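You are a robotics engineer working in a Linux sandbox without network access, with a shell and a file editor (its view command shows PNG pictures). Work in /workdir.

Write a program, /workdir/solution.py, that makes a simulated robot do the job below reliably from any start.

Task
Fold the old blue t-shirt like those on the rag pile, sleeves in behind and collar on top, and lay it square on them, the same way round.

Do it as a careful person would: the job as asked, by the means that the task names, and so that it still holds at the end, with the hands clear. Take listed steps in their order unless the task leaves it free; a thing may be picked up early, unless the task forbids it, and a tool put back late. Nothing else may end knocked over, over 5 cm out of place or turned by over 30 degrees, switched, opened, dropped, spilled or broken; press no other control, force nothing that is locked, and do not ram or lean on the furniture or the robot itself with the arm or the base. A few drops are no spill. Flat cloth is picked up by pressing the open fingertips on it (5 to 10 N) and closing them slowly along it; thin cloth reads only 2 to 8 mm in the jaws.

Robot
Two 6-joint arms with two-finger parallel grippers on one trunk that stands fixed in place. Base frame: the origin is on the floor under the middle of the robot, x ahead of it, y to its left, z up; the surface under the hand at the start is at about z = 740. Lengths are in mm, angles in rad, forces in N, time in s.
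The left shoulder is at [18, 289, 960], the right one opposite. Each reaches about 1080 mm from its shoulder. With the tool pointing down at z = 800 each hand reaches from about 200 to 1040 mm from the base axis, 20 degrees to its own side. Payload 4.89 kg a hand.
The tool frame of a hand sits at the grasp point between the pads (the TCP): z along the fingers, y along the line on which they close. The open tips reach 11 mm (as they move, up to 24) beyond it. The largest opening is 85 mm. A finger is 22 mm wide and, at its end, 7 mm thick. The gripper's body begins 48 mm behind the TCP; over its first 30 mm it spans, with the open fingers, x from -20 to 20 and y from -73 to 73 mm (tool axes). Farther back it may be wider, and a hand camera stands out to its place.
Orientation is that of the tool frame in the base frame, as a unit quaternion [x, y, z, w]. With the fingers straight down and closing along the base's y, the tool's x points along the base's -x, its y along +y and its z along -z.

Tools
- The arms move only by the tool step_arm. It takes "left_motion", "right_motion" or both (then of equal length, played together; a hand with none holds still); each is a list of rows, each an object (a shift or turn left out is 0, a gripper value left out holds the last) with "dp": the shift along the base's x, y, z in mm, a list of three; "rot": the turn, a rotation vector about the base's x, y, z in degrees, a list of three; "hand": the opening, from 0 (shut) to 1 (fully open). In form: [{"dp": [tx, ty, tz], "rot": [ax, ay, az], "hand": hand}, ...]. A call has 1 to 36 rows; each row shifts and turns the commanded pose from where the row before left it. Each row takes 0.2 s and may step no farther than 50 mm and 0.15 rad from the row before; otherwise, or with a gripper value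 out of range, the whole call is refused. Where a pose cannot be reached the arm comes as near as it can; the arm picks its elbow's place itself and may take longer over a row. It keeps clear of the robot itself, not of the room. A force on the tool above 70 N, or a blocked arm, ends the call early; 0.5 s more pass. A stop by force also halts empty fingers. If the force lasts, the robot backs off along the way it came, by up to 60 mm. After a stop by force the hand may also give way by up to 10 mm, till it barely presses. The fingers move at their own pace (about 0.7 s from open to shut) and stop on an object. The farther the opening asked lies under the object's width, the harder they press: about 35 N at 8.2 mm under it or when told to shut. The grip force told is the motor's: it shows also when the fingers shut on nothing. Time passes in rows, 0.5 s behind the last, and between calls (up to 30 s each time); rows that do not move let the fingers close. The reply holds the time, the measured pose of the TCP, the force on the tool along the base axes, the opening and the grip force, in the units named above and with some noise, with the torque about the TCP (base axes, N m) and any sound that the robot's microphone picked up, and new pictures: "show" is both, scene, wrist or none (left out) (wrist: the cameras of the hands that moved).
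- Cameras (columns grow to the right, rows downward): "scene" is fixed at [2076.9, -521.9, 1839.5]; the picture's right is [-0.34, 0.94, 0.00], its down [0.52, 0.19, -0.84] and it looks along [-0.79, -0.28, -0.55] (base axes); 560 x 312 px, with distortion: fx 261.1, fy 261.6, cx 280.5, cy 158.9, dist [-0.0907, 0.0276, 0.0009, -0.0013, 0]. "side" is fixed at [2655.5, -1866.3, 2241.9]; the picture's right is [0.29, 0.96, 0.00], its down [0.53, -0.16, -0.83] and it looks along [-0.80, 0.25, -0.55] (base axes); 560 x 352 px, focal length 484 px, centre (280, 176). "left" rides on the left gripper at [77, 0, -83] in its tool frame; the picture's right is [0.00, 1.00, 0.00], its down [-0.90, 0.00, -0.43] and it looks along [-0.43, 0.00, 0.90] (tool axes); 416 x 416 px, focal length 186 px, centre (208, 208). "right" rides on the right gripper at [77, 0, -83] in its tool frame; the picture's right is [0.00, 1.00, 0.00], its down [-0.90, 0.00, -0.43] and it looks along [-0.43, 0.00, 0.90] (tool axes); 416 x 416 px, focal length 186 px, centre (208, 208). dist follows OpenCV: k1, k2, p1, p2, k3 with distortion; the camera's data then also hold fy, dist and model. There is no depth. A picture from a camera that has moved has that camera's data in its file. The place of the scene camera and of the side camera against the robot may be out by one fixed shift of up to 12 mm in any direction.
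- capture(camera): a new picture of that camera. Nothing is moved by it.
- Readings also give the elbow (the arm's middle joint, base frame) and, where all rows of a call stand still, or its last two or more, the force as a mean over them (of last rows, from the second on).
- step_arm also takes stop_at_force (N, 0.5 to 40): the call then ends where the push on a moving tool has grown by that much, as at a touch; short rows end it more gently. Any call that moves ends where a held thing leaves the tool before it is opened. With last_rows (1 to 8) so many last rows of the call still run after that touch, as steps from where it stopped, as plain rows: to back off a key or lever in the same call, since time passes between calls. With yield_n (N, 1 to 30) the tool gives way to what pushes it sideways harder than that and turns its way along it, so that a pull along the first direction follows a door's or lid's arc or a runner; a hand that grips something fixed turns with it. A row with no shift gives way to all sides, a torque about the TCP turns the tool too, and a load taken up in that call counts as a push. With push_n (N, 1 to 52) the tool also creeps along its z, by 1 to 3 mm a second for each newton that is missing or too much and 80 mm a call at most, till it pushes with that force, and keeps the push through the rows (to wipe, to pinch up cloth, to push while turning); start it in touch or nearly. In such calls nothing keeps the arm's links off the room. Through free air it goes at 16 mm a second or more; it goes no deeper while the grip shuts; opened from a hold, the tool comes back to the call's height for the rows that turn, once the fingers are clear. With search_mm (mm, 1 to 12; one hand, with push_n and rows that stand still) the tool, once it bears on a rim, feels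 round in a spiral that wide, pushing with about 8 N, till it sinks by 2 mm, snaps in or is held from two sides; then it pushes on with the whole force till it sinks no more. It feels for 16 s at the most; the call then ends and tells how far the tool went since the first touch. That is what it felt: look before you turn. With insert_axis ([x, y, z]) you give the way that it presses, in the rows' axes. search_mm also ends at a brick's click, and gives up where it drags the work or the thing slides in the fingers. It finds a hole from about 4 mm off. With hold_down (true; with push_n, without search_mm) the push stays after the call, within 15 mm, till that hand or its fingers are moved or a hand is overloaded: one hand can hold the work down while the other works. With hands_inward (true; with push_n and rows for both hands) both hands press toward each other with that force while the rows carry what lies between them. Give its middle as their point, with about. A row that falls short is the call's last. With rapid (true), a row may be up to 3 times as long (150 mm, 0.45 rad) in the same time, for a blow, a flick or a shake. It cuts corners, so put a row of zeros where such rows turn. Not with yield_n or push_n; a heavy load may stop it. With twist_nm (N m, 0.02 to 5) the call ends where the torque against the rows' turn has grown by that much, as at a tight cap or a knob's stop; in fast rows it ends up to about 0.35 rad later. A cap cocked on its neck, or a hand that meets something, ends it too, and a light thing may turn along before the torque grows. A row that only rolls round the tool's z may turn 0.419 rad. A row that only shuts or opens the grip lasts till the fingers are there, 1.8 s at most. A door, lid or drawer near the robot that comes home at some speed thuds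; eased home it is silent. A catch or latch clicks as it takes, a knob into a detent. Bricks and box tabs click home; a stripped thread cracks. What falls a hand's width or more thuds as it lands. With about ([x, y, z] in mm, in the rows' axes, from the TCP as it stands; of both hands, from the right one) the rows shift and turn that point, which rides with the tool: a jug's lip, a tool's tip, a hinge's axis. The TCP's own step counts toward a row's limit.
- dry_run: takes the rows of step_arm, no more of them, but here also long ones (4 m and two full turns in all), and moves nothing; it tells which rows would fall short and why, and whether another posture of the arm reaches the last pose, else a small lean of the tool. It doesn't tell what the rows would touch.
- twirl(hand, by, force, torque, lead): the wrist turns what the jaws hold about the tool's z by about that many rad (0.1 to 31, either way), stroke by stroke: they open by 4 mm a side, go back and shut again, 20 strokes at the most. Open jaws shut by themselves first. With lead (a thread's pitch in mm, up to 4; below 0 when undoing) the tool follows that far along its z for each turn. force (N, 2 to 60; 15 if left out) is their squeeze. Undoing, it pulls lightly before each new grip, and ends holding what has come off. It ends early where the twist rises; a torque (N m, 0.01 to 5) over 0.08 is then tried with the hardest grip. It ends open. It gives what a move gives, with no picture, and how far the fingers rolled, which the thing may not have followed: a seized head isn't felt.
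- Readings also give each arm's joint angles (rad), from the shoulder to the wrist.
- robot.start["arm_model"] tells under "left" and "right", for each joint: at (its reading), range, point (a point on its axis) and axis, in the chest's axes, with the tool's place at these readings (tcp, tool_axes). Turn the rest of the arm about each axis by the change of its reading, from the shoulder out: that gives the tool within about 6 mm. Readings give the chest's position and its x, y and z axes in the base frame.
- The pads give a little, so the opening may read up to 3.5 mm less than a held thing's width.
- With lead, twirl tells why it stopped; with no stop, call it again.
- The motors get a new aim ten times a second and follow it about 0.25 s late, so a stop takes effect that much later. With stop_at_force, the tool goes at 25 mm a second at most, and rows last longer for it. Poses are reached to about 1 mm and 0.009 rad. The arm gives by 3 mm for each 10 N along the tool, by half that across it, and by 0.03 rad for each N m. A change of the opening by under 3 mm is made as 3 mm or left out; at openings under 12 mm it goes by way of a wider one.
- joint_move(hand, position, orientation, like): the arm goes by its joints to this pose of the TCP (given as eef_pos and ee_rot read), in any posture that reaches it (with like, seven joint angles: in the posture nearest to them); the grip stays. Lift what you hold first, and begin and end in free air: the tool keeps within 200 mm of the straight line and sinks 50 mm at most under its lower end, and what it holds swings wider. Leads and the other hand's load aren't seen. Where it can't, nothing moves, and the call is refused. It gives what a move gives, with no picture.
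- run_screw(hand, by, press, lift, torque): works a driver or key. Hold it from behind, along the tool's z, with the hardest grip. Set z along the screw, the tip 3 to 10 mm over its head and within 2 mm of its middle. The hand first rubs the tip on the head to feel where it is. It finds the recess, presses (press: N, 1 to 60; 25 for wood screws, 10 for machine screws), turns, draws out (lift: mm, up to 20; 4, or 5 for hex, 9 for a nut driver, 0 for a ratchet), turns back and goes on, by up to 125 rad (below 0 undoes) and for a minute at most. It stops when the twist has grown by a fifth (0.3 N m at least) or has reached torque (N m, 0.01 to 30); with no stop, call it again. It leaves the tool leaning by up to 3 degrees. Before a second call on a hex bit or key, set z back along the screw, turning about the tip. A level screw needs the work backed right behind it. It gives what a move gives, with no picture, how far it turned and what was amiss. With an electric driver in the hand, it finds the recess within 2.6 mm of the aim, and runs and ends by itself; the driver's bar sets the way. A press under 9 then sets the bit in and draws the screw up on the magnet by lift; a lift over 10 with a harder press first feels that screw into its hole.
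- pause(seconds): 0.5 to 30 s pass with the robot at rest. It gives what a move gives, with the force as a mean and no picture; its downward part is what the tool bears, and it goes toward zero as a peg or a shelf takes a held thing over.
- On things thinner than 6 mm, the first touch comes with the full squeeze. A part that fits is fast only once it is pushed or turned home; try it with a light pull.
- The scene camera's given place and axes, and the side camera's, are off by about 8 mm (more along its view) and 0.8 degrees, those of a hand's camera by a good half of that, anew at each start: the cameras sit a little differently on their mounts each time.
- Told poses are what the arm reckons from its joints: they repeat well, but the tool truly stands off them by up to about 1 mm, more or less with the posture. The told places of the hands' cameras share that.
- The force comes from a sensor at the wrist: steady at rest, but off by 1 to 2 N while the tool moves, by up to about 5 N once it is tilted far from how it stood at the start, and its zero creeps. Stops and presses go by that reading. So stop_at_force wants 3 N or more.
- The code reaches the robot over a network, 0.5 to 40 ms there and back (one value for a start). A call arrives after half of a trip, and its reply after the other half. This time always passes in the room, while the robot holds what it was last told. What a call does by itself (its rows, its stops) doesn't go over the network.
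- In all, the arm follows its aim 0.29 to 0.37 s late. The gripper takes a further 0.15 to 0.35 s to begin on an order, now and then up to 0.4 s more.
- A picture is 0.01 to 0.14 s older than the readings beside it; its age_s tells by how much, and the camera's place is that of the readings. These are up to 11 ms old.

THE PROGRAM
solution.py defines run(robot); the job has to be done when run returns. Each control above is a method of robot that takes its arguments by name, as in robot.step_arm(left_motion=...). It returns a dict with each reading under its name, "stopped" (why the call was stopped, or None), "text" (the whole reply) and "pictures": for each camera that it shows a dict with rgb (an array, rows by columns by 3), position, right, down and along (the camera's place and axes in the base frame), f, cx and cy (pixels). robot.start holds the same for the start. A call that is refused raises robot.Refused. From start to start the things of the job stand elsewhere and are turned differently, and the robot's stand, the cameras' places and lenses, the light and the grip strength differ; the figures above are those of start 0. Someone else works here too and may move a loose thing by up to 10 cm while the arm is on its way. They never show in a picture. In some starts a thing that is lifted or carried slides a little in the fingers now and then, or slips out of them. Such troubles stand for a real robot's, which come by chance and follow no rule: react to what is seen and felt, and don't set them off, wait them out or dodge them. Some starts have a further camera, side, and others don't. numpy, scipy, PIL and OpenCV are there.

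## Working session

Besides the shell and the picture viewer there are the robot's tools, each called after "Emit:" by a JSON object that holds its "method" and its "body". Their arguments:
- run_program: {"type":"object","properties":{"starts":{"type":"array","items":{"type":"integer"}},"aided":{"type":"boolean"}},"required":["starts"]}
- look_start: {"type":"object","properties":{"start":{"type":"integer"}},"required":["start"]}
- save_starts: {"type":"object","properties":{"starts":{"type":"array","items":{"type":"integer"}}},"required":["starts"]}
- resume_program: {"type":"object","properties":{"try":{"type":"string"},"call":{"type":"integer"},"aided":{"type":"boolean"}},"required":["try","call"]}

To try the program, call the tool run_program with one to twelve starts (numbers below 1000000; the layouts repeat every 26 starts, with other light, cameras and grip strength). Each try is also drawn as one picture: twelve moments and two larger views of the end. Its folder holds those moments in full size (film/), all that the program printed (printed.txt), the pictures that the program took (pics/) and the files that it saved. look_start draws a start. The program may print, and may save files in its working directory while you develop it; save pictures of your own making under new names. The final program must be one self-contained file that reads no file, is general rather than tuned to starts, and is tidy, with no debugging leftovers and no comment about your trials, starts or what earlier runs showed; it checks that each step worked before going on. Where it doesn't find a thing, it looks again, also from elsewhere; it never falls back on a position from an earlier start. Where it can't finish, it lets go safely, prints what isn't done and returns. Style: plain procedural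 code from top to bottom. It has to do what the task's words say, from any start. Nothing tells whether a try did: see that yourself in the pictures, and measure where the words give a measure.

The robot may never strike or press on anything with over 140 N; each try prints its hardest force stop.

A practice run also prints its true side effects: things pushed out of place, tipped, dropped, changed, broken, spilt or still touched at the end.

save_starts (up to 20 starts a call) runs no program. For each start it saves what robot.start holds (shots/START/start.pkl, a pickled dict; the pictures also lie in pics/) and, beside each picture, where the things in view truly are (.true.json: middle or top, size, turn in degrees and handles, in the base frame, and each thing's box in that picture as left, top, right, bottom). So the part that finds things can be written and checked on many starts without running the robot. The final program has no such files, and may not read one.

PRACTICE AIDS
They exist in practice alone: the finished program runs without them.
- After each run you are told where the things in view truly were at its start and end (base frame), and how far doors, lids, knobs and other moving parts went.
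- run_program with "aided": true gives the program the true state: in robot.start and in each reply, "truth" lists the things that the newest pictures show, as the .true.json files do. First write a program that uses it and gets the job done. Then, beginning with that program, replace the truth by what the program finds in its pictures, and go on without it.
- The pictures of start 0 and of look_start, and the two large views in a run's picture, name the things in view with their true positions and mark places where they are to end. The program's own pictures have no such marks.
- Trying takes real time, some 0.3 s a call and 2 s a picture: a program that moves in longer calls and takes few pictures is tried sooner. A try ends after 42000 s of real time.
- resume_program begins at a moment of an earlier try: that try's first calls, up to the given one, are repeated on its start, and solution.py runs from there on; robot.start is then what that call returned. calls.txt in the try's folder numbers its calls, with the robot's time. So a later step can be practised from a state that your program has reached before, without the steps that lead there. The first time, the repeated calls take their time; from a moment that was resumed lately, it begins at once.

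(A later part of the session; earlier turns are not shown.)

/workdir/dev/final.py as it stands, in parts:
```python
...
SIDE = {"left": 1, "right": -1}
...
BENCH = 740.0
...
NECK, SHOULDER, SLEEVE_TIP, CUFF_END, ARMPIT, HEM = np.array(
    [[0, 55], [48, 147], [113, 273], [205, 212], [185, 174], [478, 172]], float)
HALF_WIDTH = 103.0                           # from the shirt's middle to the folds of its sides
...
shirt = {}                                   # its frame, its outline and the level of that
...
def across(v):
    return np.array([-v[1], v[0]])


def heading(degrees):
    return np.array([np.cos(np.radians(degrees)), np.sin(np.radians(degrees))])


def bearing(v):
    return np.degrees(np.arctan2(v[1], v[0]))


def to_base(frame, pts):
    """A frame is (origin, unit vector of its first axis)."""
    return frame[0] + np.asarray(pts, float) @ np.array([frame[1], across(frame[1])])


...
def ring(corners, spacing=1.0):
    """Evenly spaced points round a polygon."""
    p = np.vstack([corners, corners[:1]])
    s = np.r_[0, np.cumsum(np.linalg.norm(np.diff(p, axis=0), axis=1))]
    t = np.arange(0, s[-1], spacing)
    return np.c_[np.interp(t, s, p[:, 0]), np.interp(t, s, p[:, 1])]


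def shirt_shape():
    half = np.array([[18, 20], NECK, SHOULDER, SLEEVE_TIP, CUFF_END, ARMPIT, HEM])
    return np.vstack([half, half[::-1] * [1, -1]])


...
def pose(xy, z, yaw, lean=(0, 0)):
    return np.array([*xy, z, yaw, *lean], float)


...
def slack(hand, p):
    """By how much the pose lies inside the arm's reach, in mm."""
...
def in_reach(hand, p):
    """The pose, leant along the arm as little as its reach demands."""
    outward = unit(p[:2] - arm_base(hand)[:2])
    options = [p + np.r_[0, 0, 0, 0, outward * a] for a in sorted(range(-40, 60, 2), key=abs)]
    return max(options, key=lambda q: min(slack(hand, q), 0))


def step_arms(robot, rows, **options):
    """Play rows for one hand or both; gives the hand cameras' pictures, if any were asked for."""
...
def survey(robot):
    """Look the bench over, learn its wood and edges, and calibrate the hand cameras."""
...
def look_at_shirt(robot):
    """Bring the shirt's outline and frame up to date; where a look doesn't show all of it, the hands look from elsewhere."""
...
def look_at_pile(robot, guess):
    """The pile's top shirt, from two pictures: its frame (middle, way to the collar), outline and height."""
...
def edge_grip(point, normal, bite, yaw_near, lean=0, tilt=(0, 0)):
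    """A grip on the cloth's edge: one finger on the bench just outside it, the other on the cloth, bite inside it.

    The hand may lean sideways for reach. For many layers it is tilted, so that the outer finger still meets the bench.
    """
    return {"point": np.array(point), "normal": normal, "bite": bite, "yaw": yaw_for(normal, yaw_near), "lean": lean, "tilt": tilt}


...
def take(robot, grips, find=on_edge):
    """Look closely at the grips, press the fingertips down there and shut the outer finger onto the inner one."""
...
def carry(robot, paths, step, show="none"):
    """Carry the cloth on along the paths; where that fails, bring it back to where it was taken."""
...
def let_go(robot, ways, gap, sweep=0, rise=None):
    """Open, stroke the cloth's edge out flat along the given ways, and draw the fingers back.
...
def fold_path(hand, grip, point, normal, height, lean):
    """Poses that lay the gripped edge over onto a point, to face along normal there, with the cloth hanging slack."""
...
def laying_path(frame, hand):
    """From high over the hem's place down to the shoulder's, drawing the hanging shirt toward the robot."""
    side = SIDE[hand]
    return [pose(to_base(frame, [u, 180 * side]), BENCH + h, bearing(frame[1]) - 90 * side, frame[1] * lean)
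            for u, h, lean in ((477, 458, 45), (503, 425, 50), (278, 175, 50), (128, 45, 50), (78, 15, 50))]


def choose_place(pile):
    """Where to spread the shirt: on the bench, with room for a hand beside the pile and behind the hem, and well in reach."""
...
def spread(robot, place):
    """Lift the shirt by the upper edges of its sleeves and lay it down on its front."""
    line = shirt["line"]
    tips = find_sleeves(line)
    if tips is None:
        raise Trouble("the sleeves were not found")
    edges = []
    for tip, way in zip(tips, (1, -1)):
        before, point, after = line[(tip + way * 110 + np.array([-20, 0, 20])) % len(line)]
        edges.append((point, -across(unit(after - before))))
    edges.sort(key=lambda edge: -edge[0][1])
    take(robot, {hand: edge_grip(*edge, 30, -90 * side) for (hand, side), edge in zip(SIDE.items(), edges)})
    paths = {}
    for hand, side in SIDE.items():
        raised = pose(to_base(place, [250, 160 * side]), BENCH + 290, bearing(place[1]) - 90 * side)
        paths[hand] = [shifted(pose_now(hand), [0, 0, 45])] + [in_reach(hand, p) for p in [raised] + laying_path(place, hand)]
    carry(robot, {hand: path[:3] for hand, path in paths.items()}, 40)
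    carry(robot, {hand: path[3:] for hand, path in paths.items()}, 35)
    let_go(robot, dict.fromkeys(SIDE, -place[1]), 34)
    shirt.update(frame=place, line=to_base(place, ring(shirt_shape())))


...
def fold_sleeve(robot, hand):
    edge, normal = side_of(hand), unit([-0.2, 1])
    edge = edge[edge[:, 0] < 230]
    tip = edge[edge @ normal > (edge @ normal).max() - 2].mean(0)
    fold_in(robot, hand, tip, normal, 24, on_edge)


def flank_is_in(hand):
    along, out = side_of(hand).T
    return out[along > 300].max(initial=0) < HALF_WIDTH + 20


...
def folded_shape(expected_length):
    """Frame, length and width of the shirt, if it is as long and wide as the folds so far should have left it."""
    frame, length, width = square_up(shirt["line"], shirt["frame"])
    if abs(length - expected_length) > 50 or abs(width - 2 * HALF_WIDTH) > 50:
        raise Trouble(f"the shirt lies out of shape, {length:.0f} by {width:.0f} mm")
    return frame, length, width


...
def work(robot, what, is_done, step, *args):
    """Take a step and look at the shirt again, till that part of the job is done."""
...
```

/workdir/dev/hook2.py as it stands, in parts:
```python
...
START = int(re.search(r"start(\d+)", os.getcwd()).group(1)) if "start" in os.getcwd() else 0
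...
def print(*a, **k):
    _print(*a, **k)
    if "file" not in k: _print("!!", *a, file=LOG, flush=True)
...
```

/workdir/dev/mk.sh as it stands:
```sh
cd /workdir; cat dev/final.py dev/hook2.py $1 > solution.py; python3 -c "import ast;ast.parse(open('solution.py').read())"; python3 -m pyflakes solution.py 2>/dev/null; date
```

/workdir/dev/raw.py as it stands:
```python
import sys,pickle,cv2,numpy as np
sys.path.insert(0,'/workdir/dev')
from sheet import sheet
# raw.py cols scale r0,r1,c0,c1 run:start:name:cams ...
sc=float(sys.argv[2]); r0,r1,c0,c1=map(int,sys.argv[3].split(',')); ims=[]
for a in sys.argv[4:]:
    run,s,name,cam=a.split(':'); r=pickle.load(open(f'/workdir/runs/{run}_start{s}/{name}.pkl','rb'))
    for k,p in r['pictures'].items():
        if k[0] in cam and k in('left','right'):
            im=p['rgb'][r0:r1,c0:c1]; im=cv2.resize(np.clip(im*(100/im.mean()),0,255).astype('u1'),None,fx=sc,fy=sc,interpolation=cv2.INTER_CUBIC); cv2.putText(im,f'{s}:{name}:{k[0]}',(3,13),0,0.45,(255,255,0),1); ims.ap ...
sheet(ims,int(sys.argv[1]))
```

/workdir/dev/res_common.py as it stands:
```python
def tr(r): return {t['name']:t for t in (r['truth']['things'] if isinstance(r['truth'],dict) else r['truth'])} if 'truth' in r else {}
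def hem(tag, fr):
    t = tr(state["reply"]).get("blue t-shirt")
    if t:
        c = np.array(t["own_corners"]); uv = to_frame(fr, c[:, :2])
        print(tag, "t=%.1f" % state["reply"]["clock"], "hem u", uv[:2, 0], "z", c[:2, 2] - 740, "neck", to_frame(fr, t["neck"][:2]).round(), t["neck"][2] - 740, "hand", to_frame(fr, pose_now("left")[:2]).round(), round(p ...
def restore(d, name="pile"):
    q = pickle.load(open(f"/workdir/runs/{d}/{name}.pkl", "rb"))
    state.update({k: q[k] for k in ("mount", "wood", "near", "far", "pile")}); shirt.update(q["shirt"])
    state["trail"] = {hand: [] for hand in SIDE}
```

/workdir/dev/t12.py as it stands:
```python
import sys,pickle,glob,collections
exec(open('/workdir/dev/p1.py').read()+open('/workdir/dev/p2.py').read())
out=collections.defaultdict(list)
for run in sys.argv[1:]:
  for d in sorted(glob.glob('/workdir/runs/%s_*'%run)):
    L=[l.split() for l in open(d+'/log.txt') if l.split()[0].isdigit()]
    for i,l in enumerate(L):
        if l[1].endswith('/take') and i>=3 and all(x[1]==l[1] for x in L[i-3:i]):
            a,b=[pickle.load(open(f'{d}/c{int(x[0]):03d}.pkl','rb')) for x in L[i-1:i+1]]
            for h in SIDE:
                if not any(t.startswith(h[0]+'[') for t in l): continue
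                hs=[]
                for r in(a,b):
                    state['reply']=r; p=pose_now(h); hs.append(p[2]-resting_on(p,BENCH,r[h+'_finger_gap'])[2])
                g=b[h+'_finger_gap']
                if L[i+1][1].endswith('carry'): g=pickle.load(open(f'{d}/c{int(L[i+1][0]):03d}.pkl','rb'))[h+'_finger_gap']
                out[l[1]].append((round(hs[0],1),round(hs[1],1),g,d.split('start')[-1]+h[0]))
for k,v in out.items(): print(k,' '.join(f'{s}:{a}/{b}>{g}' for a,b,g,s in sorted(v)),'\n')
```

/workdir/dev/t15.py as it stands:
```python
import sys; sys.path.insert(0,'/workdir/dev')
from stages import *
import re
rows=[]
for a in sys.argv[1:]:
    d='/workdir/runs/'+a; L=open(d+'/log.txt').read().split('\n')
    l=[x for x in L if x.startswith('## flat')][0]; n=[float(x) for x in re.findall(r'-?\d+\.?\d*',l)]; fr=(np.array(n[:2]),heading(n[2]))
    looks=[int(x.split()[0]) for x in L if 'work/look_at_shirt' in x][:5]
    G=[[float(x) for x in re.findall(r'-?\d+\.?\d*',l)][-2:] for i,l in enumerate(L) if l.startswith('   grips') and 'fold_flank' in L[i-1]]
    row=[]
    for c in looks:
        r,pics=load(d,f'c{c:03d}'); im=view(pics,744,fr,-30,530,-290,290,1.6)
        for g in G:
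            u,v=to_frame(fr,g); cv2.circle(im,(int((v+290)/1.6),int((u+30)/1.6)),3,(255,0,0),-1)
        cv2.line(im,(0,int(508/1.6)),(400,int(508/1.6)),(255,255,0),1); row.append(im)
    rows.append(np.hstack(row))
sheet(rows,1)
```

Emit:
{"method": "resume_program", "body": {"try": "021_start61", "call": 13, "aided": true}}

```text
start 61: the program ran to its end; ended at 43 s after 8 calls; force stops 0; side effects: old tee is still touched; picture: runs/022_start61/film.png
truly, at the start (base frame, mm): blue t-shirt middle [573.0, -92.0, 753.0], its own corners (two of the hem, then the upper outer ends) [[512.0, 35.0, 742.0], [533.0, -136.0, 741.0], [705.0, -216.0, 741.0], [588.0, 137.0, 742.0]], the middle of its top edge [715.0, -31.0, 758.0], 44% lying open; folded white t-shirt middle [689.0, -432.0, 792.0], turned -65.0 degrees; folded green t-shirt middle [695.0, -437.0, 771.0], turned -64.0 degrees; folded grey t-shirt middle [698.0, -429.0, 750.0], turned -66.0 degrees
truly, at the end (base frame, mm): blue t-shirt middle [631.0, 23.0, 747.0], its own corners (two of the hem, then the upper outer ends) [[844.0, 196.0, 742.0], [854.0, -151.0, 742.0], [537.0, -208.0, 741.0], [503.0, 290.0, 753.0]], the middle of its top edge [443.0, 20.0, 764.0], 90% lying open; folded white t-shirt middle [689.0, -432.0, 792.0], turned -65.0 degrees; folded grey t-shirt middle [698.0, -429.0, 750.0], turned -66.0 degrees; folded green t-shirt middle [695.0, -437.0, 771.0], turned -64.0 degrees
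still t=32.5 hem u [430. 461.] z [45. 43.] neck [517.   0.] 458.0 hand [476. 179.] 455
still t=33.4 hem u [436. 464.] z [44. 43.] neck [517.   0.] 458.0 hand [476. 179.] 455
still t=34.3 hem u [449. 475.] z [43. 43.] neck [516.   0.] 458.0 hand [476. 179.] 455
still t=35.2 hem u [444. 471.] z [43. 43.] neck [516.   0.] 458.0 hand [476. 179.] 455
still t=36.1 hem u [444. 471.] z [44. 43.] neck [516.   0.] 459.0 hand [476. 179.] 455
still t=37.1 hem u [444. 471.] z [43. 43.] neck [516.   0.] 459.0 hand [476. 179.] 455
still t=38.0 hem u [444. 471.] z [44. 43.] neck [516.   0.] 459.0 hand [476. 179.] 455
laid t=42.8 hem u [448. 458.] z [2. 2.] neck [47.  0.] 24.0 hand [ 78. 180.] 15
```

```bash
cd /workdir && python3 - <<'EOF'
exec(open('dev/final.py').read())
for place in ((np.array([456,108.]),heading(-6)),(np.array([396,20.]),heading(0)),(np.array([420,160.]),heading(-10))):
  for u,h,lean in ((477,458,45),(503,425,50),(515,450,55),(515,450,60),(535,422,55),(535,422,60),(535,422,65),(535,422,70),(550,422,65)):
    o=[]
    for hand,side in SIDE.items():
        p=pose(to_base(place,[u,180*side]),BENCH+h,bearing(place[1])-90*side,place[1]*lean); q=in_reach(hand,p)
        o.append(f"{slack(hand,p):.0f} lean->{np.hypot(*q[4:]):.0f}")
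    print(place[0],u,h,lean,*o)
EOF
ls -d runs/009_*; cat dev/sheet.py | head -30; ls runs/009_start107 | head -40
```

```text
[456. 108.] 477 458 45 80 lean->45 67 lean->45
[456. 108.] 503 425 50 90 lean->50 78 lean->50
[456. 108.] 515 450 55 86 lean->55 73 lean->55
[456. 108.] 515 450 60 100 lean->60 86 lean->60
[456. 108.] 535 422 55 78 lean->55 68 lean->55
[456. 108.] 535 422 60 92 lean->60 80 lean->60
[456. 108.] 535 422 65 103 lean->65 90 lean->65
[456. 108.] 535 422 70 111 lean->70 96 lean->70
[456. 108.] 550 422 65 88 lean->65 77 lean->65
[396.  20.] 477 458 45 132 lean->45 119 lean->45
[396.  20.] 503 425 50 145 lean->50 132 lean->50
[396.  20.] 515 450 55 140 lean->55 127 lean->55
[396.  20.] 515 450 60 154 lean->60 141 lean->60
[396.  20.] 535 422 55 134 lean->55 121 lean->55
[396.  20.] 535 422 60 148 lean->60 135 lean->60
[396.  20.] 535 422 65 159 lean->65 146 lean->65
[396.  20.] 535 422 70 168 lean->70 154 lean->70
[396.  20.] 550 422 65 146 lean->65 132 lean->65
[420. 160.] 477 458 45 109 lean->45 94 lean->45
[420. 160.] 503 425 50 120 lean->50 107 lean->50
[420. 160.] 515 450 55 115 lean->55 103 lean->55
[420. 160.] 515 450 60 130 lean->60 115 lean->60
[420. 160.] 535 422 55 108 lean->55 99 lean->55
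[420. 160.] 535 422 60 122 lean->60 111 lean->60
[420. 160.] 535 422 65 134 lean->65 120 lean->65
[420. 160.] 535 422 70 143 lean->70 127 lean->70
[420. 160.] 550 422 65 119 lean->65 109 lean->65
runs/009_start107
runs/009_start133
runs/009_start159
runs/009_start185
runs/009_start211
runs/009_start237
runs/009_start263
runs/009_start289
runs/009_start29
runs/009_start3
runs/009_start55
runs/009_start81
import sys,pickle,glob,re,numpy as np,cv2
sys.path.insert(0,'/workdir/dev')
def ortho(pics,z,x0,x1,y0,y1,res):
    X,Y=np.meshgrid(np.arange(x0,x1,res),np.arange(y0,y1,res),indexing='ij'); P=np.stack([X,Y,0*X+z],-1)
    best=np.full(X.shape,-1e9); out=np.zeros((*X.shape,3),'u1')
    for p in pics:
        c=(P-np.array(p['position']))@np.array([p['right'],p['down'],p['along']]).T
        u=(p['f']*c[...,0]/c[...,2]+p['cx']).astype('f4'); v=(p['f']*c[...,1]/c[...,2]+p['cy']).astype('f4')
        ok=(c[...,2]>0)&(u>0)&(u<415)&(v>0)&((v<226)|((abs(u-208)<50)&(v<310)))
        sc=np.where(ok,-np.hypot(X-p['position'][0],Y-p['position'][1]),-1e9)
        im=cv2.remap(p['rgb'],u,v,cv2.INTER_CUBIC); m=sc>best; out[m]=im[m]; best=np.maximum(best,sc)
    out=np.clip(out*(105/max(out[best>-1e9].mean(),1)),0,255).astype('u1')
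    o=out.copy()
    for x in range(int(np.ceil(x0/100))*100,int(x1),100): cv2.line(o,(0,int((x-x0)/res)),(9999,int((x-x0)/res)),(255,255,255),1)
    for y in range(int(np.ceil(y0/100))*100,int(y1),100): cv2.line(o,(int((y-y0)/res),0),(int((y-y0)/res),9999),(255,255,255),1)
    return cv2.addWeighted(out,0.85,o,0.15,0)
def sheet(ims,cols,out='/workdir/dev/m.png'):
    cols=min(cols,len(ims))
    while len(ims)%cols: ims.append(ims[0]*0)
    cv2.imwrite(out,np.vstack([np.hstack(ims[i:i+cols]) for i in range(0,len(ims),cols)])[...,::-1])
def rundirs(n): return sorted(glob.glob(f'/workdir/runs/{n}_start*'),key=lambda d:int(d.split('start')[-1]))
if __name__=='__main__':
    run,names,box,cols=sys.argv[1:5]; z,x0,x1,y0,y1,res=map(float,box.split(',')); ims=[]
    for d in rundirs(run):
        for name in names.split(','):
            try: r=pickle.load(open(f'{d}/{name}.pkl','rb')); im=ortho([p for k,p in r['pictures'].items() if k in('left','right')],z,x0,x1,y0,y1,res)
            except FileNotFoundError: im=np.zeros((len(np.arange(x0,x1,res)),len(np.arange(y0,y1,res)),3),'u1')
            s=int(d.split('start')[-1]); cv2.putText(im,f'{s} k{s//26} {name}',(3,13),0,0.45,(255,255,0),1); ims.append(im)
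    sheet(ims,int(cols))
calls.txt
film
film.png
flat.pkl
pics
printed.txt
sidel.pkl
sider.pkl
solution.py
```

```bash
cd /workdir && python3 dev/sheet.py 009 sidel,sider 745,370,930,-280,400,2.4 6
```

```text
(no output)
```

View /workdir/dev/m.png

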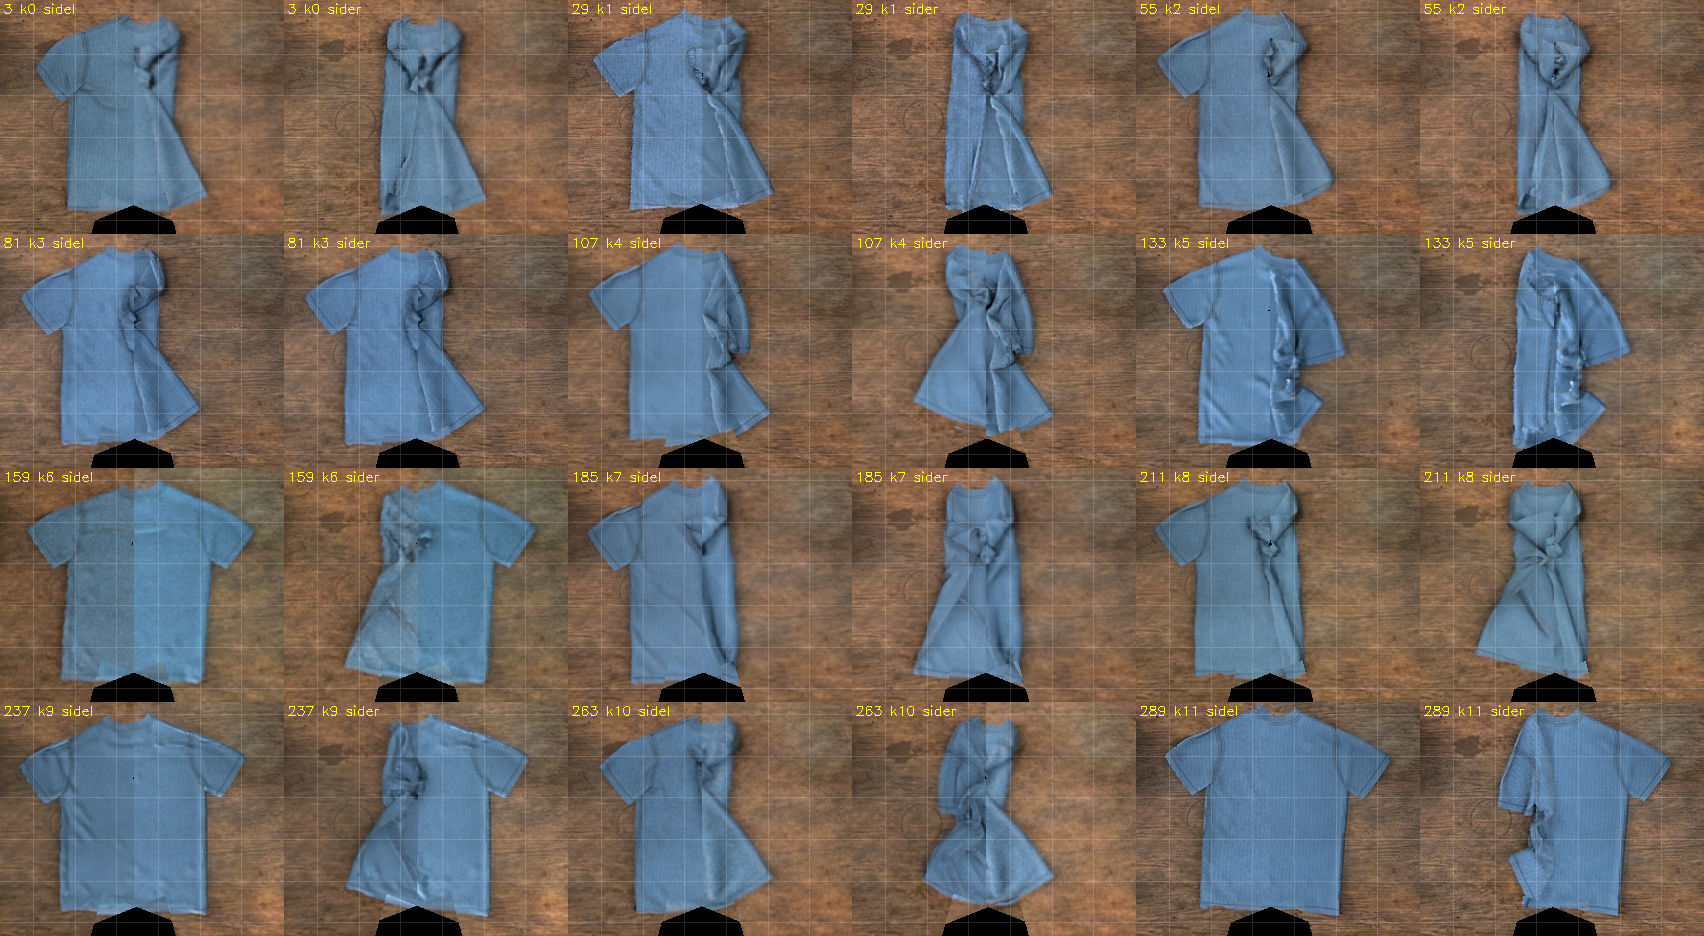

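```bash
cd /workdir && python3 - <<'EOF'
s=open('dev/final.py').read()
def rep(a,b):
    global s
    assert s.count(a)==1,(s.count(a),a)
    s=s.replace(a,b)
rep('((477, 458, 45), (503, 425, 50), (278, 175, 50), (128, 45, 50), (78, 15, 50))','((530, 452, 50), (530, 425, 50), (290, 175, 50), (128, 45, 50), (78, 15, 50))')
rep('''    carry(robot, {hand: path[:3] for hand, path in paths.items()}, 40)
''','''    carry(robot, {hand: path[:3] for hand, path in paths.items()}, 40)
    step_arms(robot, {hand: [{}] * 8 for hand in SIDE})                    # the hem stops swinging
''')
open('dev/final.py','w').write(s)
EOF
cat dev/res_common.py - > dev/x2.py <<'EOF'
def do_job(robot):
    survey(robot)
    pile = look_at_pile(robot, np.array([580.0, -370.0]))
    place = choose_place(pile)
    shirt.update(frame=place, line=to_base(place, ring(shirt_shape())), level=BENCH + 4)
    look_at_shirt(robot)
    work(robot, "spreading the shirt", lies_flat, spread, place)
    hem("flat", place)
    for k, hand in enumerate(SIDE):
        back = (17, 40)[(START + k) % 2]
        frame, flip = shirt["frame"], np.array([1, SIDE[hand]])
        grip = take(robot, {hand: edge_grip(to_base(frame, (HEM - [back, 0]) * flip), to_base((0, frame[1]), [0, SIDE[hand]]), 20, 0)}, on_hem_corner if back == 17 else on_edge)[hand]
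        path = fold_path(hand, grip, to_base(frame, [HEM[0] - back - 4, 2 * HALF_WIDTH - 172] * flip), to_base((0, frame[1]), [0, -SIDE[hand]]), 13, 25)
        carry(robot, {hand: path}, 30)
        let_go(robot, {hand: -SIDE[hand] * across(frame[1])}, 28, sweep=20)
        look_at_shirt(robot); flank_is_in(hand)
        fold_sleeve(robot, hand)
        look_at_shirt(robot); flank_is_in(hand)
    folded_shape(HEM[0])
EOF
sh dev/mk.sh dev/x2.py
```

```text
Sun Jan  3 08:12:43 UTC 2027
```

Emit:
{"method": "run_program", "body": {"starts": [61,70,45,98,48,31], "aided": true}}

```text
start 61: the program ran to its end; ended at 128 s after 50 calls; force stops 0; side effects: none; picture: runs/023_start61/film.png
truly, at the start (base frame, mm): blue t-shirt middle [573.0, -92.0, 753.0], its own corners (two of the hem, then the upper outer ends) [[512.0, 35.0, 742.0], [533.0, -136.0, 741.0], [705.0, -216.0, 741.0], [588.0, 137.0, 742.0]], the middle of its top edge [715.0, -31.0, 758.0], 44% lying open; folded white t-shirt middle [689.0, -432.0, 792.0], turned -65.0 degrees; folded green t-shirt middle [695.0, -437.0, 771.0], turned -64.0 degrees; folded grey t-shirt middle [698.0, -429.0, 750.0], turned -66.0 degrees
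truly, at the end (base frame, mm): blue t-shirt middle [630.0, 16.0, 747.0], its own corners (two of the hem, then the upper outer ends) [[864.0, 53.0, 755.0], [864.0, -36.0, 757.0], [545.0, 59.0, 761.0], [535.0, -19.0, 754.0]], the middle of its top edge [421.0, 21.0, 742.0], 58% lying open
flat t=45.5 hem u [482. 477.] z [2. 2.] neck [27.  1.] 2.0 hand [224. 110.] 371

start 70: the program ran to its end; ended at 126 s after 48 calls; force stops 0; side effects: none; picture: runs/023_start70/film.png
truly, at the start (base frame, mm): blue t-shirt middle [689.0, 72.0, 753.0], its own corners (two of the hem, then the upper outer ends) [[584.0, 165.0, 742.0], [670.0, 15.0, 741.0], [860.0, 8.0, 741.0], [615.0, 289.0, 742.0]], the middle of its top edge [797.0, 183.0, 758.0], 44% lying open; folded white t-shirt middle [684.0, -291.0, 792.0], turned -74.0 degrees; folded green t-shirt middle [691.0, -292.0, 771.0], turned -73.0 degrees; folded grey t-shirt middle [695.0, -283.0, 750.0], turned -75.0 degrees
truly, at the end (base frame, mm): blue t-shirt middle [679.0, 82.0, 746.0], its own corners (two of the hem, then the upper outer ends) [[918.0, 109.0, 753.0], [906.0, 14.0, 760.0], [599.0, 129.0, 762.0], [581.0, 64.0, 752.0]], the middle of its top edge [465.0, 106.0, 742.0], 59% lying open; folded white t-shirt middle [684.0, -291.0, 792.0], turned -74.0 degrees; folded green t-shirt middle [691.0, -292.0, 771.0], turned -73.0 degrees
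flat t=43.9 hem u [473.4 471.8] z [2. 3.] neck [17. 10.] 2.0 hand [158. 102.] 370

start 45: the program ran to its end; ended at 120 s after 48 calls; force stops 0; side effects: none; picture: runs/023_start45/film.png
truly, at the start (base frame, mm): blue t-shirt middle [597.0, -30.0, 753.0], its own corners (two of the hem, then the upper outer ends) [[536.0, 97.0, 742.0], [557.0, -75.0, 741.0], [730.0, -153.0, 741.0], [611.0, 199.0, 742.0]], the middle of its top edge [739.0, 32.0, 758.0], 44% lying open; folded white t-shirt middle [584.0, -423.0, 792.0], turned -104.0 degrees; folded green t-shirt middle [585.0, -438.0, 771.0], turned -102.0 degrees; folded grey t-shirt middle [591.0, -431.0, 750.0], turned -105.0 degrees
truly, at the end (base frame, mm): blue t-shirt middle [636.0, 23.0, 747.0], its own corners (two of the hem, then the upper outer ends) [[872.0, 72.0, 751.0], [869.0, -24.0, 758.0], [561.0, 38.0, 755.0], [531.0, -9.0, 754.0]], the middle of its top edge [428.0, 22.0, 742.0], 57% lying open
flat t=39.7 hem u [487. 486.] z [2. 4.] neck [32.  0.] 2.0 hand [225. 110.] 369

start 98: the program ran to its end; ended at 119 s after 48 calls; force stops 0; side effects: none; picture: runs/023_start98/film.png
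truly, at the start (base frame, mm): blue t-shirt middle [652.0, -83.0, 753.0], its own corners (two of the hem, then the upper outer ends) [[575.0, 34.0, 742.0], [618.0, -133.0, 741.0], [800.0, -189.0, 741.0], [637.0, 145.0, 742.0]], the middle of its top edge [785.0, -4.0, 758.0], 44% lying open; folded white t-shirt middle [619.0, -331.0, 792.0], turned -95.0 degrees; folded green t-shirt middle [621.0, -340.0, 771.0], turned -93.0 degrees; folded grey t-shirt middle [627.0, -337.0, 750.0], turned -96.0 degrees
truly, at the end (base frame, mm): blue t-shirt middle [691.0, 81.0, 746.0], its own corners (two of the hem, then the upper outer ends) [[932.0, 103.0, 752.0], [925.0, 12.0, 757.0], [611.0, 130.0, 759.0], [588.0, 50.0, 751.0]], the middle of its top edge [477.0, 106.0, 742.0], 57% lying open; folded white t-shirt middle [619.0, -331.0, 792.0], turned -95.0 degrees
flat t=40.1 hem u [480.8 482.7] z [2. 2.] neck [22. -2.] 2.0 hand [155. 102.] 370

start 48: the program ran to its end; ended at 120 s after 48 calls; force stops 0; side effects: none; picture: runs/023_start48/film.png
truly, at the start (base frame, mm): blue t-shirt middle [475.0, 55.0, 753.0], its own corners (two of the hem, then the upper outer ends) [[398.0, 173.0, 742.0], [441.0, 5.0, 741.0], [622.0, -52.0, 741.0], [461.0, 283.0, 742.0]], the middle of its top edge [608.0, 133.0, 758.0], 44% lying open; folded white t-shirt middle [560.0, -294.0, 792.0], turned -98.0 degrees; folded green t-shirt middle [562.0, -306.0, 771.0], turned -96.0 degrees; folded grey t-shirt middle [568.0, -303.0, 750.0], turned -99.0 degrees; cardboard sign middle [816.0, -335.0, 772.0], turned -90.0 degrees
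truly, at the end (base frame, mm): blue t-shirt middle [651.0, 124.0, 746.0], its own corners (two of the hem, then the upper outer ends) [[891.0, 147.0, 752.0], [877.0, 53.0, 752.0], [577.0, 169.0, 763.0], [552.0, 97.0, 754.0]], the middle of its top edge [432.0, 146.0, 742.0], 59% lying open; folded white t-shirt middle [560.0, -294.0, 792.0], turned -98.0 degrees
flat t=40.6 hem u [474.5 488. ] z [2. 2.] neck [14. -6.] 2.0 hand [187. 104.] 369

start 31: the program ran to its end; ended at 126 s after 50 calls; force stops 0; side effects: none; picture: runs/023_start31/film.png
truly, at the start (base frame, mm): blue t-shirt middle [541.0, -32.0, 753.0], its own corners (two of the hem, then the upper outer ends) [[465.0, 86.0, 742.0], [506.0, -82.0, 741.0], [687.0, -139.0, 741.0], [527.0, 197.0, 742.0]], the middle of its top edge [674.0, 46.0, 758.0], 44% lying open; folded white t-shirt middle [538.0, -470.0, 792.0], turned -64.0 degrees; folded green t-shirt middle [544.0, -476.0, 771.0], turned -63.0 degrees; folded grey t-shirt middle [547.0, -468.0, 750.0], turned -66.0 degrees; cardboard sign middle [816.0, -435.0, 772.0], turned -90.0 degrees
truly, at the end (base frame, mm): blue t-shirt middle [623.0, 20.0, 746.0], its own corners (two of the hem, then the upper outer ends) [[859.0, 70.0, 751.0], [852.0, -27.0, 757.0], [530.0, 60.0, 761.0], [529.0, -22.0, 754.0]], the middle of its top edge [414.0, 19.0, 742.0], 57% lying open
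flat t=46.3 hem u [479. 485.] z [2. 2.] neck [27.  0.] 2.0 hand [231. 110.] 371
```

```bash
cd /workdir && grep -E '^(## strip|## flat|Trace|   flank)' runs/023_*/log.txt | cut -c10-200; sed -i 's/-30,530,-290,290,1.6/-30,530,-290,290,RES/; s/\/1\.6/\/RES/g; s/^rows=\[\]/rows=[]; RES=1.6 if len(sys.argv)<5 else 2.4/; s/\[:5\]/[:5]/' dev/t15.py; sed -i "s/if 'work\/look_at_shirt' in x\]/if '\/look_at_shirt' in x][1:]/" dev/t15.py; python3 dev/t15.py 023_start61 023_start70 023_start45; cp dev/m.png dev/m2.png; python3 dev/t15.py 023_start98 023_start48 023_start31
```

```text
start31/log.txt:## flat (array([394.5,  19.9]), 0.1)
start31/log.txt:   flank? [199, 263, 265, 232, 150, 132, 117, 115, 111]
start31/log.txt:   flank? [99, 103, 108, 112, 114, 118, 118, 118, 112]
start31/log.txt:   flank? [201, 260, 264, 230, 145, 130, 121, 116, 108]
start31/log.txt:   flank? [107, 110, 110, 114, 117, 119, 119, 118, 109]
start31/log.txt:## strip (array([394.2,  19.3]), 0.2) 484.43 225.52
start45/log.txt:## flat (array([407.8,  24.8]), -0.6)
start45/log.txt:   flank? [200, 263, 263, 228, 152, 133, 119, 116, 111]
start45/log.txt:   flank? [103, 105, 108, 115, 116, 119, 119, 116, 111]
start45/log.txt:   flank? [197, 228, 236, 223, 141, 127, 121, 116, 111]
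start45/log.txt:   flank? [98, 103, 110, 113, 116, 119, 120, 117, 112]
start45/log.txt:## strip (array([406.1,  31.8]), -1.7) 491.33 224.12
start48/log.txt:## flat (array([420.7, 147.5]), -6.5)
start48/log.txt:   flank? [188, 257, 262, 233, 148, 131, 125, 119, 114]
start48/log.txt:   flank? [99, 103, 106, 113, 114, 118, 119, 118, 114]
start48/log.txt:   flank? [186, 239, 256, 233, 140, 123, 117, 112, 108]
start48/log.txt:   flank? [103, 112, 116, 121, 124, 124, 121, 114, 109]
start48/log.txt:## strip (array([415.9, 147. ]), -6.1) 491.82 229.27
start61/log.txt:## flat (array([401.,  23.]), -1.9)
start61/log.txt:   flank? [203, 263, 265, 231, 147, 127, 119, 113, 112]
start61/log.txt:   flank? [102, 104, 108, 113, 115, 117, 118, 115, 112]
start61/log.txt:   flank? [192, 247, 258, 233, 141, 123, 116, 112, 107]
start61/log.txt:   flank? [109, 112, 117, 121, 123, 124, 121, 115, 108]
start61/log.txt:## strip (array([403.2,  24.6]), -2.3) 485.5 230.0
start70/log.txt:## flat (array([449.6, 107. ]), -6.4)
start70/log.txt:   flank? [194, 263, 265, 232, 155, 139, 128, 117, 113]
start70/log.txt:   flank? [100, 101, 103, 108, 115, 116, 118, 117, 112]
start70/log.txt:   flank? [186, 243, 257, 232, 136, 125, 119, 113, 109]
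start70/log.txt:   flank? [108, 113, 117, 123, 125, 125, 123, 115, 110]
start70/log.txt:## strip (array([446.2, 106.9]), -6.5) 493.16 229.14
start98/log.txt:## flat (array([462.1, 107.3]), -6.9)
start98/log.txt:   flank? [195, 263, 266, 236, 158, 145, 126, 114, 109]
start98/log.txt:   flank? [103, 104, 104, 106, 117, 119, 119, 116, 110]
start98/log.txt:   flank? [185, 244, 259, 232, 142, 125, 112, 109, 107]
start98/log.txt:   flank? [105, 112, 116, 118, 118, 118, 115, 113, 108]
start98/log.txt:## strip (array([460.2, 103.7]), -5.9) 488.6 225.33
```

View /workdir/dev/m2.png

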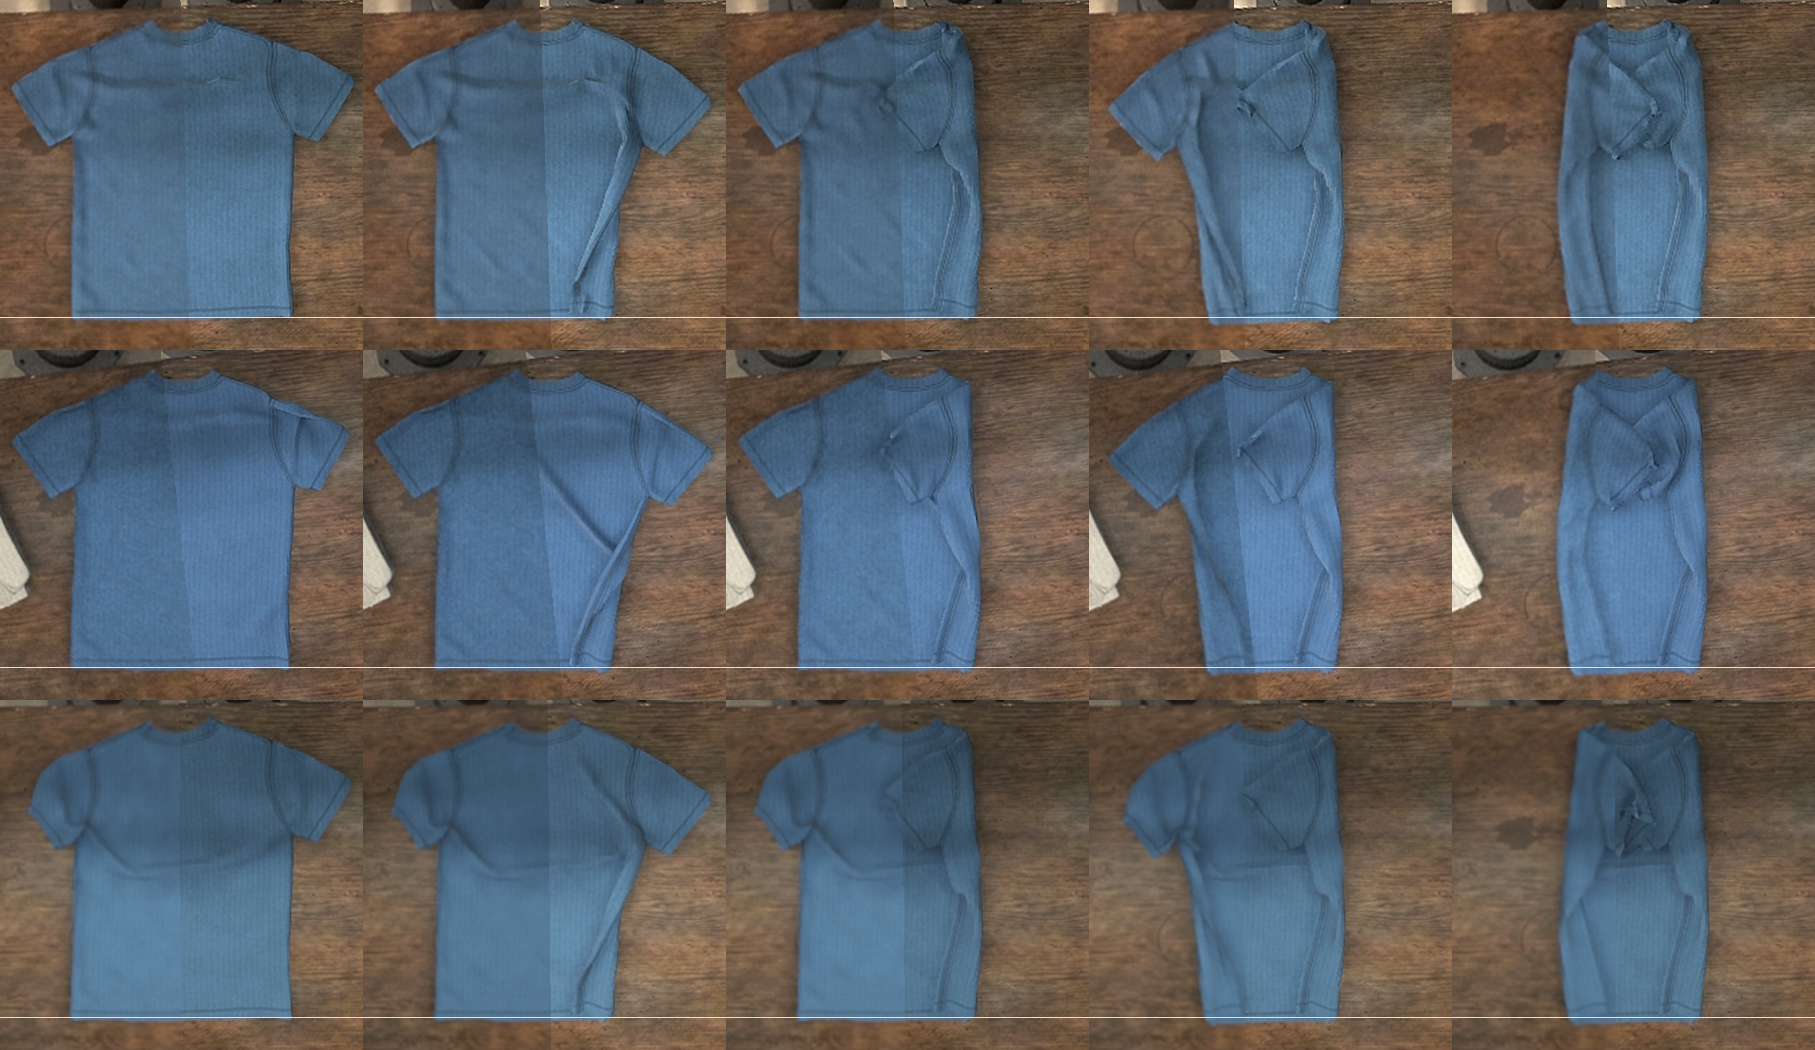

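View /workdir/dev/m.png

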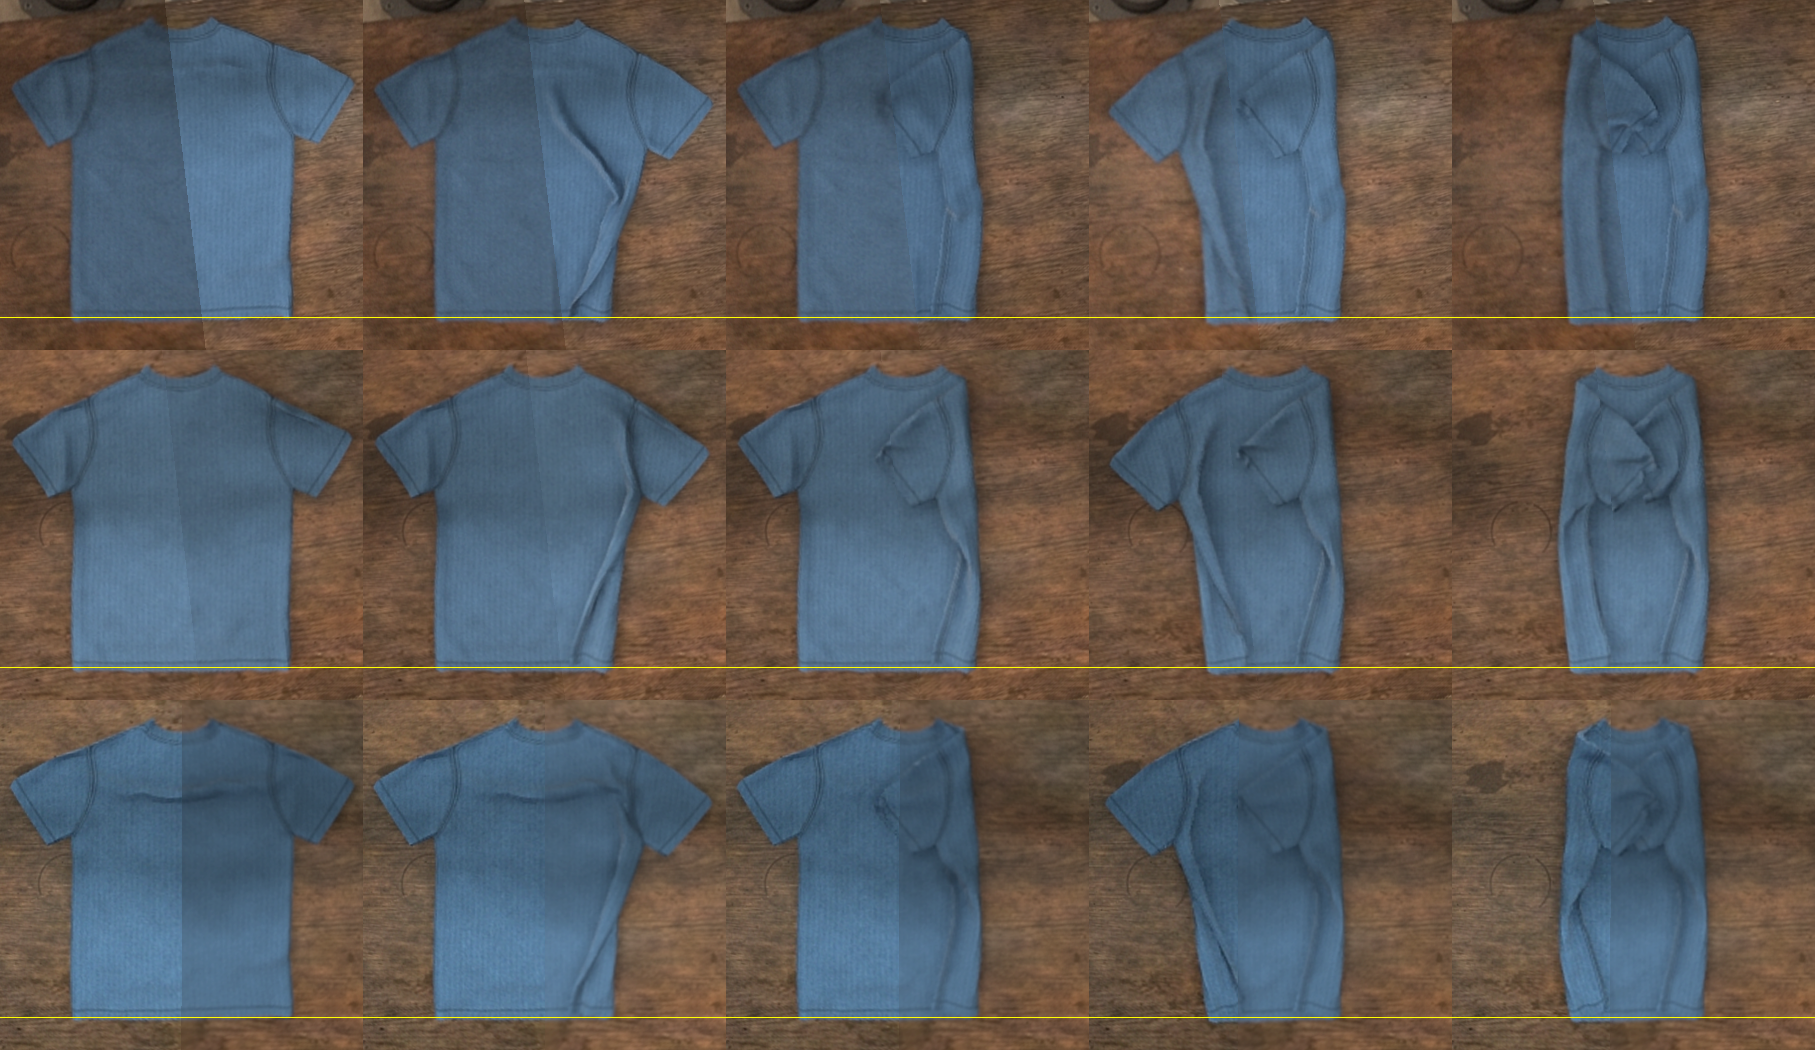

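```bash
cd /workdir && python3 dev/t12.py 023 | head -2; python3 dev/t16.py 023 | cut -c1-200; grep spread/ runs/023_start45/log.txt | cut -c1-140; python3 dev/raw.py 6 0.75 0,416,0,416 023:45:c010:lr 023:45:c011:lr 023:45:c013:lr 023:98:c010:lr 023:98:c011:lr 023:98:c013:lr 023:70:c010:lr 023:70:c011:lr 023:70:c013:lr
```

```text
023:31  388 from   98 | hem u 547  554 z 40  38 hands 511 gaps 3.2 3.2 neck 572 | hem u 479  485 z  2   2 neck 27
023:31  388 | hem u 479  485 z  2   2 hands 59 gaps 3.2 3.2 neck 30 | hem u 479  485 z  2   2 neck 27 | hem u 479  485 z  2   2 neck 27
023:45  396 from  151 | hem u 541  581 z 34  41 hands 510 gaps 4.0 2.0 neck 573 | hem u 487  486 z  2   4 neck 32
023:45  396 | hem u 487  488 z  2   5 hands 59 gaps 4.0 2.0 neck 35 | hem u 487  486 z  2   4 neck 32 | hem u 487  486 z  2   4 neck 32
023:48  420 from    8 | hem u 552  568 z 41  38 hands 511 gaps 2.4 3.3 neck 483 | hem u 474  487 z  2   2 neck 13
023:48  420 | hem u 477  486 z  2   2 hands 59 gaps 2.4 3.3 neck 28 | hem u 474  487 z  2   2 neck 13 | hem u 474  487 z  2   2 neck 13
023:61  396 from  127 | hem u 547  555 z 39  45 hands 510 gaps 3.2 2.8 neck 571 | hem u 482  477 z  2   2 neck 27
023:61  396 | hem u 482  478 z  2   2 hands 59 gaps 3.2 2.8 neck 35 | hem u 482  477 z  2   2 neck 27 | hem u 482  477 z  2   2 neck 27
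023:70  452 from  175 | hem u 554  564 z 43  49 hands 512 gaps 2.8 3.2 neck 495 | hem u 473  471 z  2   3 neck 17
023:70  452 | hem u 473  474 z  2   4 hands 59 gaps 2.8 3.2 neck 43 | hem u 473  471 z  2   3 neck 17 | hem u 473  471 z  2   3 neck 17
023:98  456 from  156 | hem u 552  544 z 38  43 hands 511 gaps 3.6 3.2 neck 530 | hem u 480  482 z  2   2 neck 22
023:98  456 | hem u 481  482 z  2   2 hands 58 gaps 3.6 3.2 neck 29 | hem u 480  482 z  2   2 neck 23 | hem u 480  482 z  2   2 neck 22
7 spread/take t=16.7 real=28 l[677, 128, 884] F-0.1 gap36.8 g0 r[739, -51, 885] F0.4 gap37.6 g0 
8 spread/take t=18.6 real=36 l[677, 125, 765] F0.8 gap36.8 g0 r[738, -52, 765] F6.9 gap37.6 g1 
9 spread/take t=19.9 real=51 l[677, 125, 765] F7.1 gap37.2 g1 r[738, -52, 765] F6.5 gap37.6 g1 
10 spread/take t=22.5 real=95 l[667, 114, 766] F5.1 gap4.4 g8 r[724, -50, 766] F5.0 gap2.0 g36 
11 spread/carry t=26.9 real=160 l[907, 200, 1205] F0.9 gap4.0 g5 r[906, -160, 1206] F0.8 gap2.0 g35 
13 spread/carry t=33.6 real=260 l[455, 200, 770] F0.3 gap4.0 g6 r[455, -160, 770] F1.2 gap2.0 g36 
14 spread/let_go t=35.0 real=283 l[456, 200, 771] F3.2 gap34.0 g0 r[456, -160, 771] F3.1 gap34.4 g0 
15 spread/let_go t=37.3 real=300 l[424, 200, 866] F0.5 gap34.0 g0 r[425, -160, 866] F0.7 gap34.0 g0 Traceback (most recent call last):
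  File "/workdir/dev/t12.py", line 9, in <module>
    a,b=[pickle.load(open(f'{d}/c{int(x[0]):03d}.pkl','rb')) for x in L[i-1:i+1]]
                     ~~~~^^^^^^^^^^^^^^^^^^^^^^^^^^^^^^^^^^
FileNotFoundError: [Errno 2] No such file or directory: '/workdir/runs/023_start31/c021.pkl'
```

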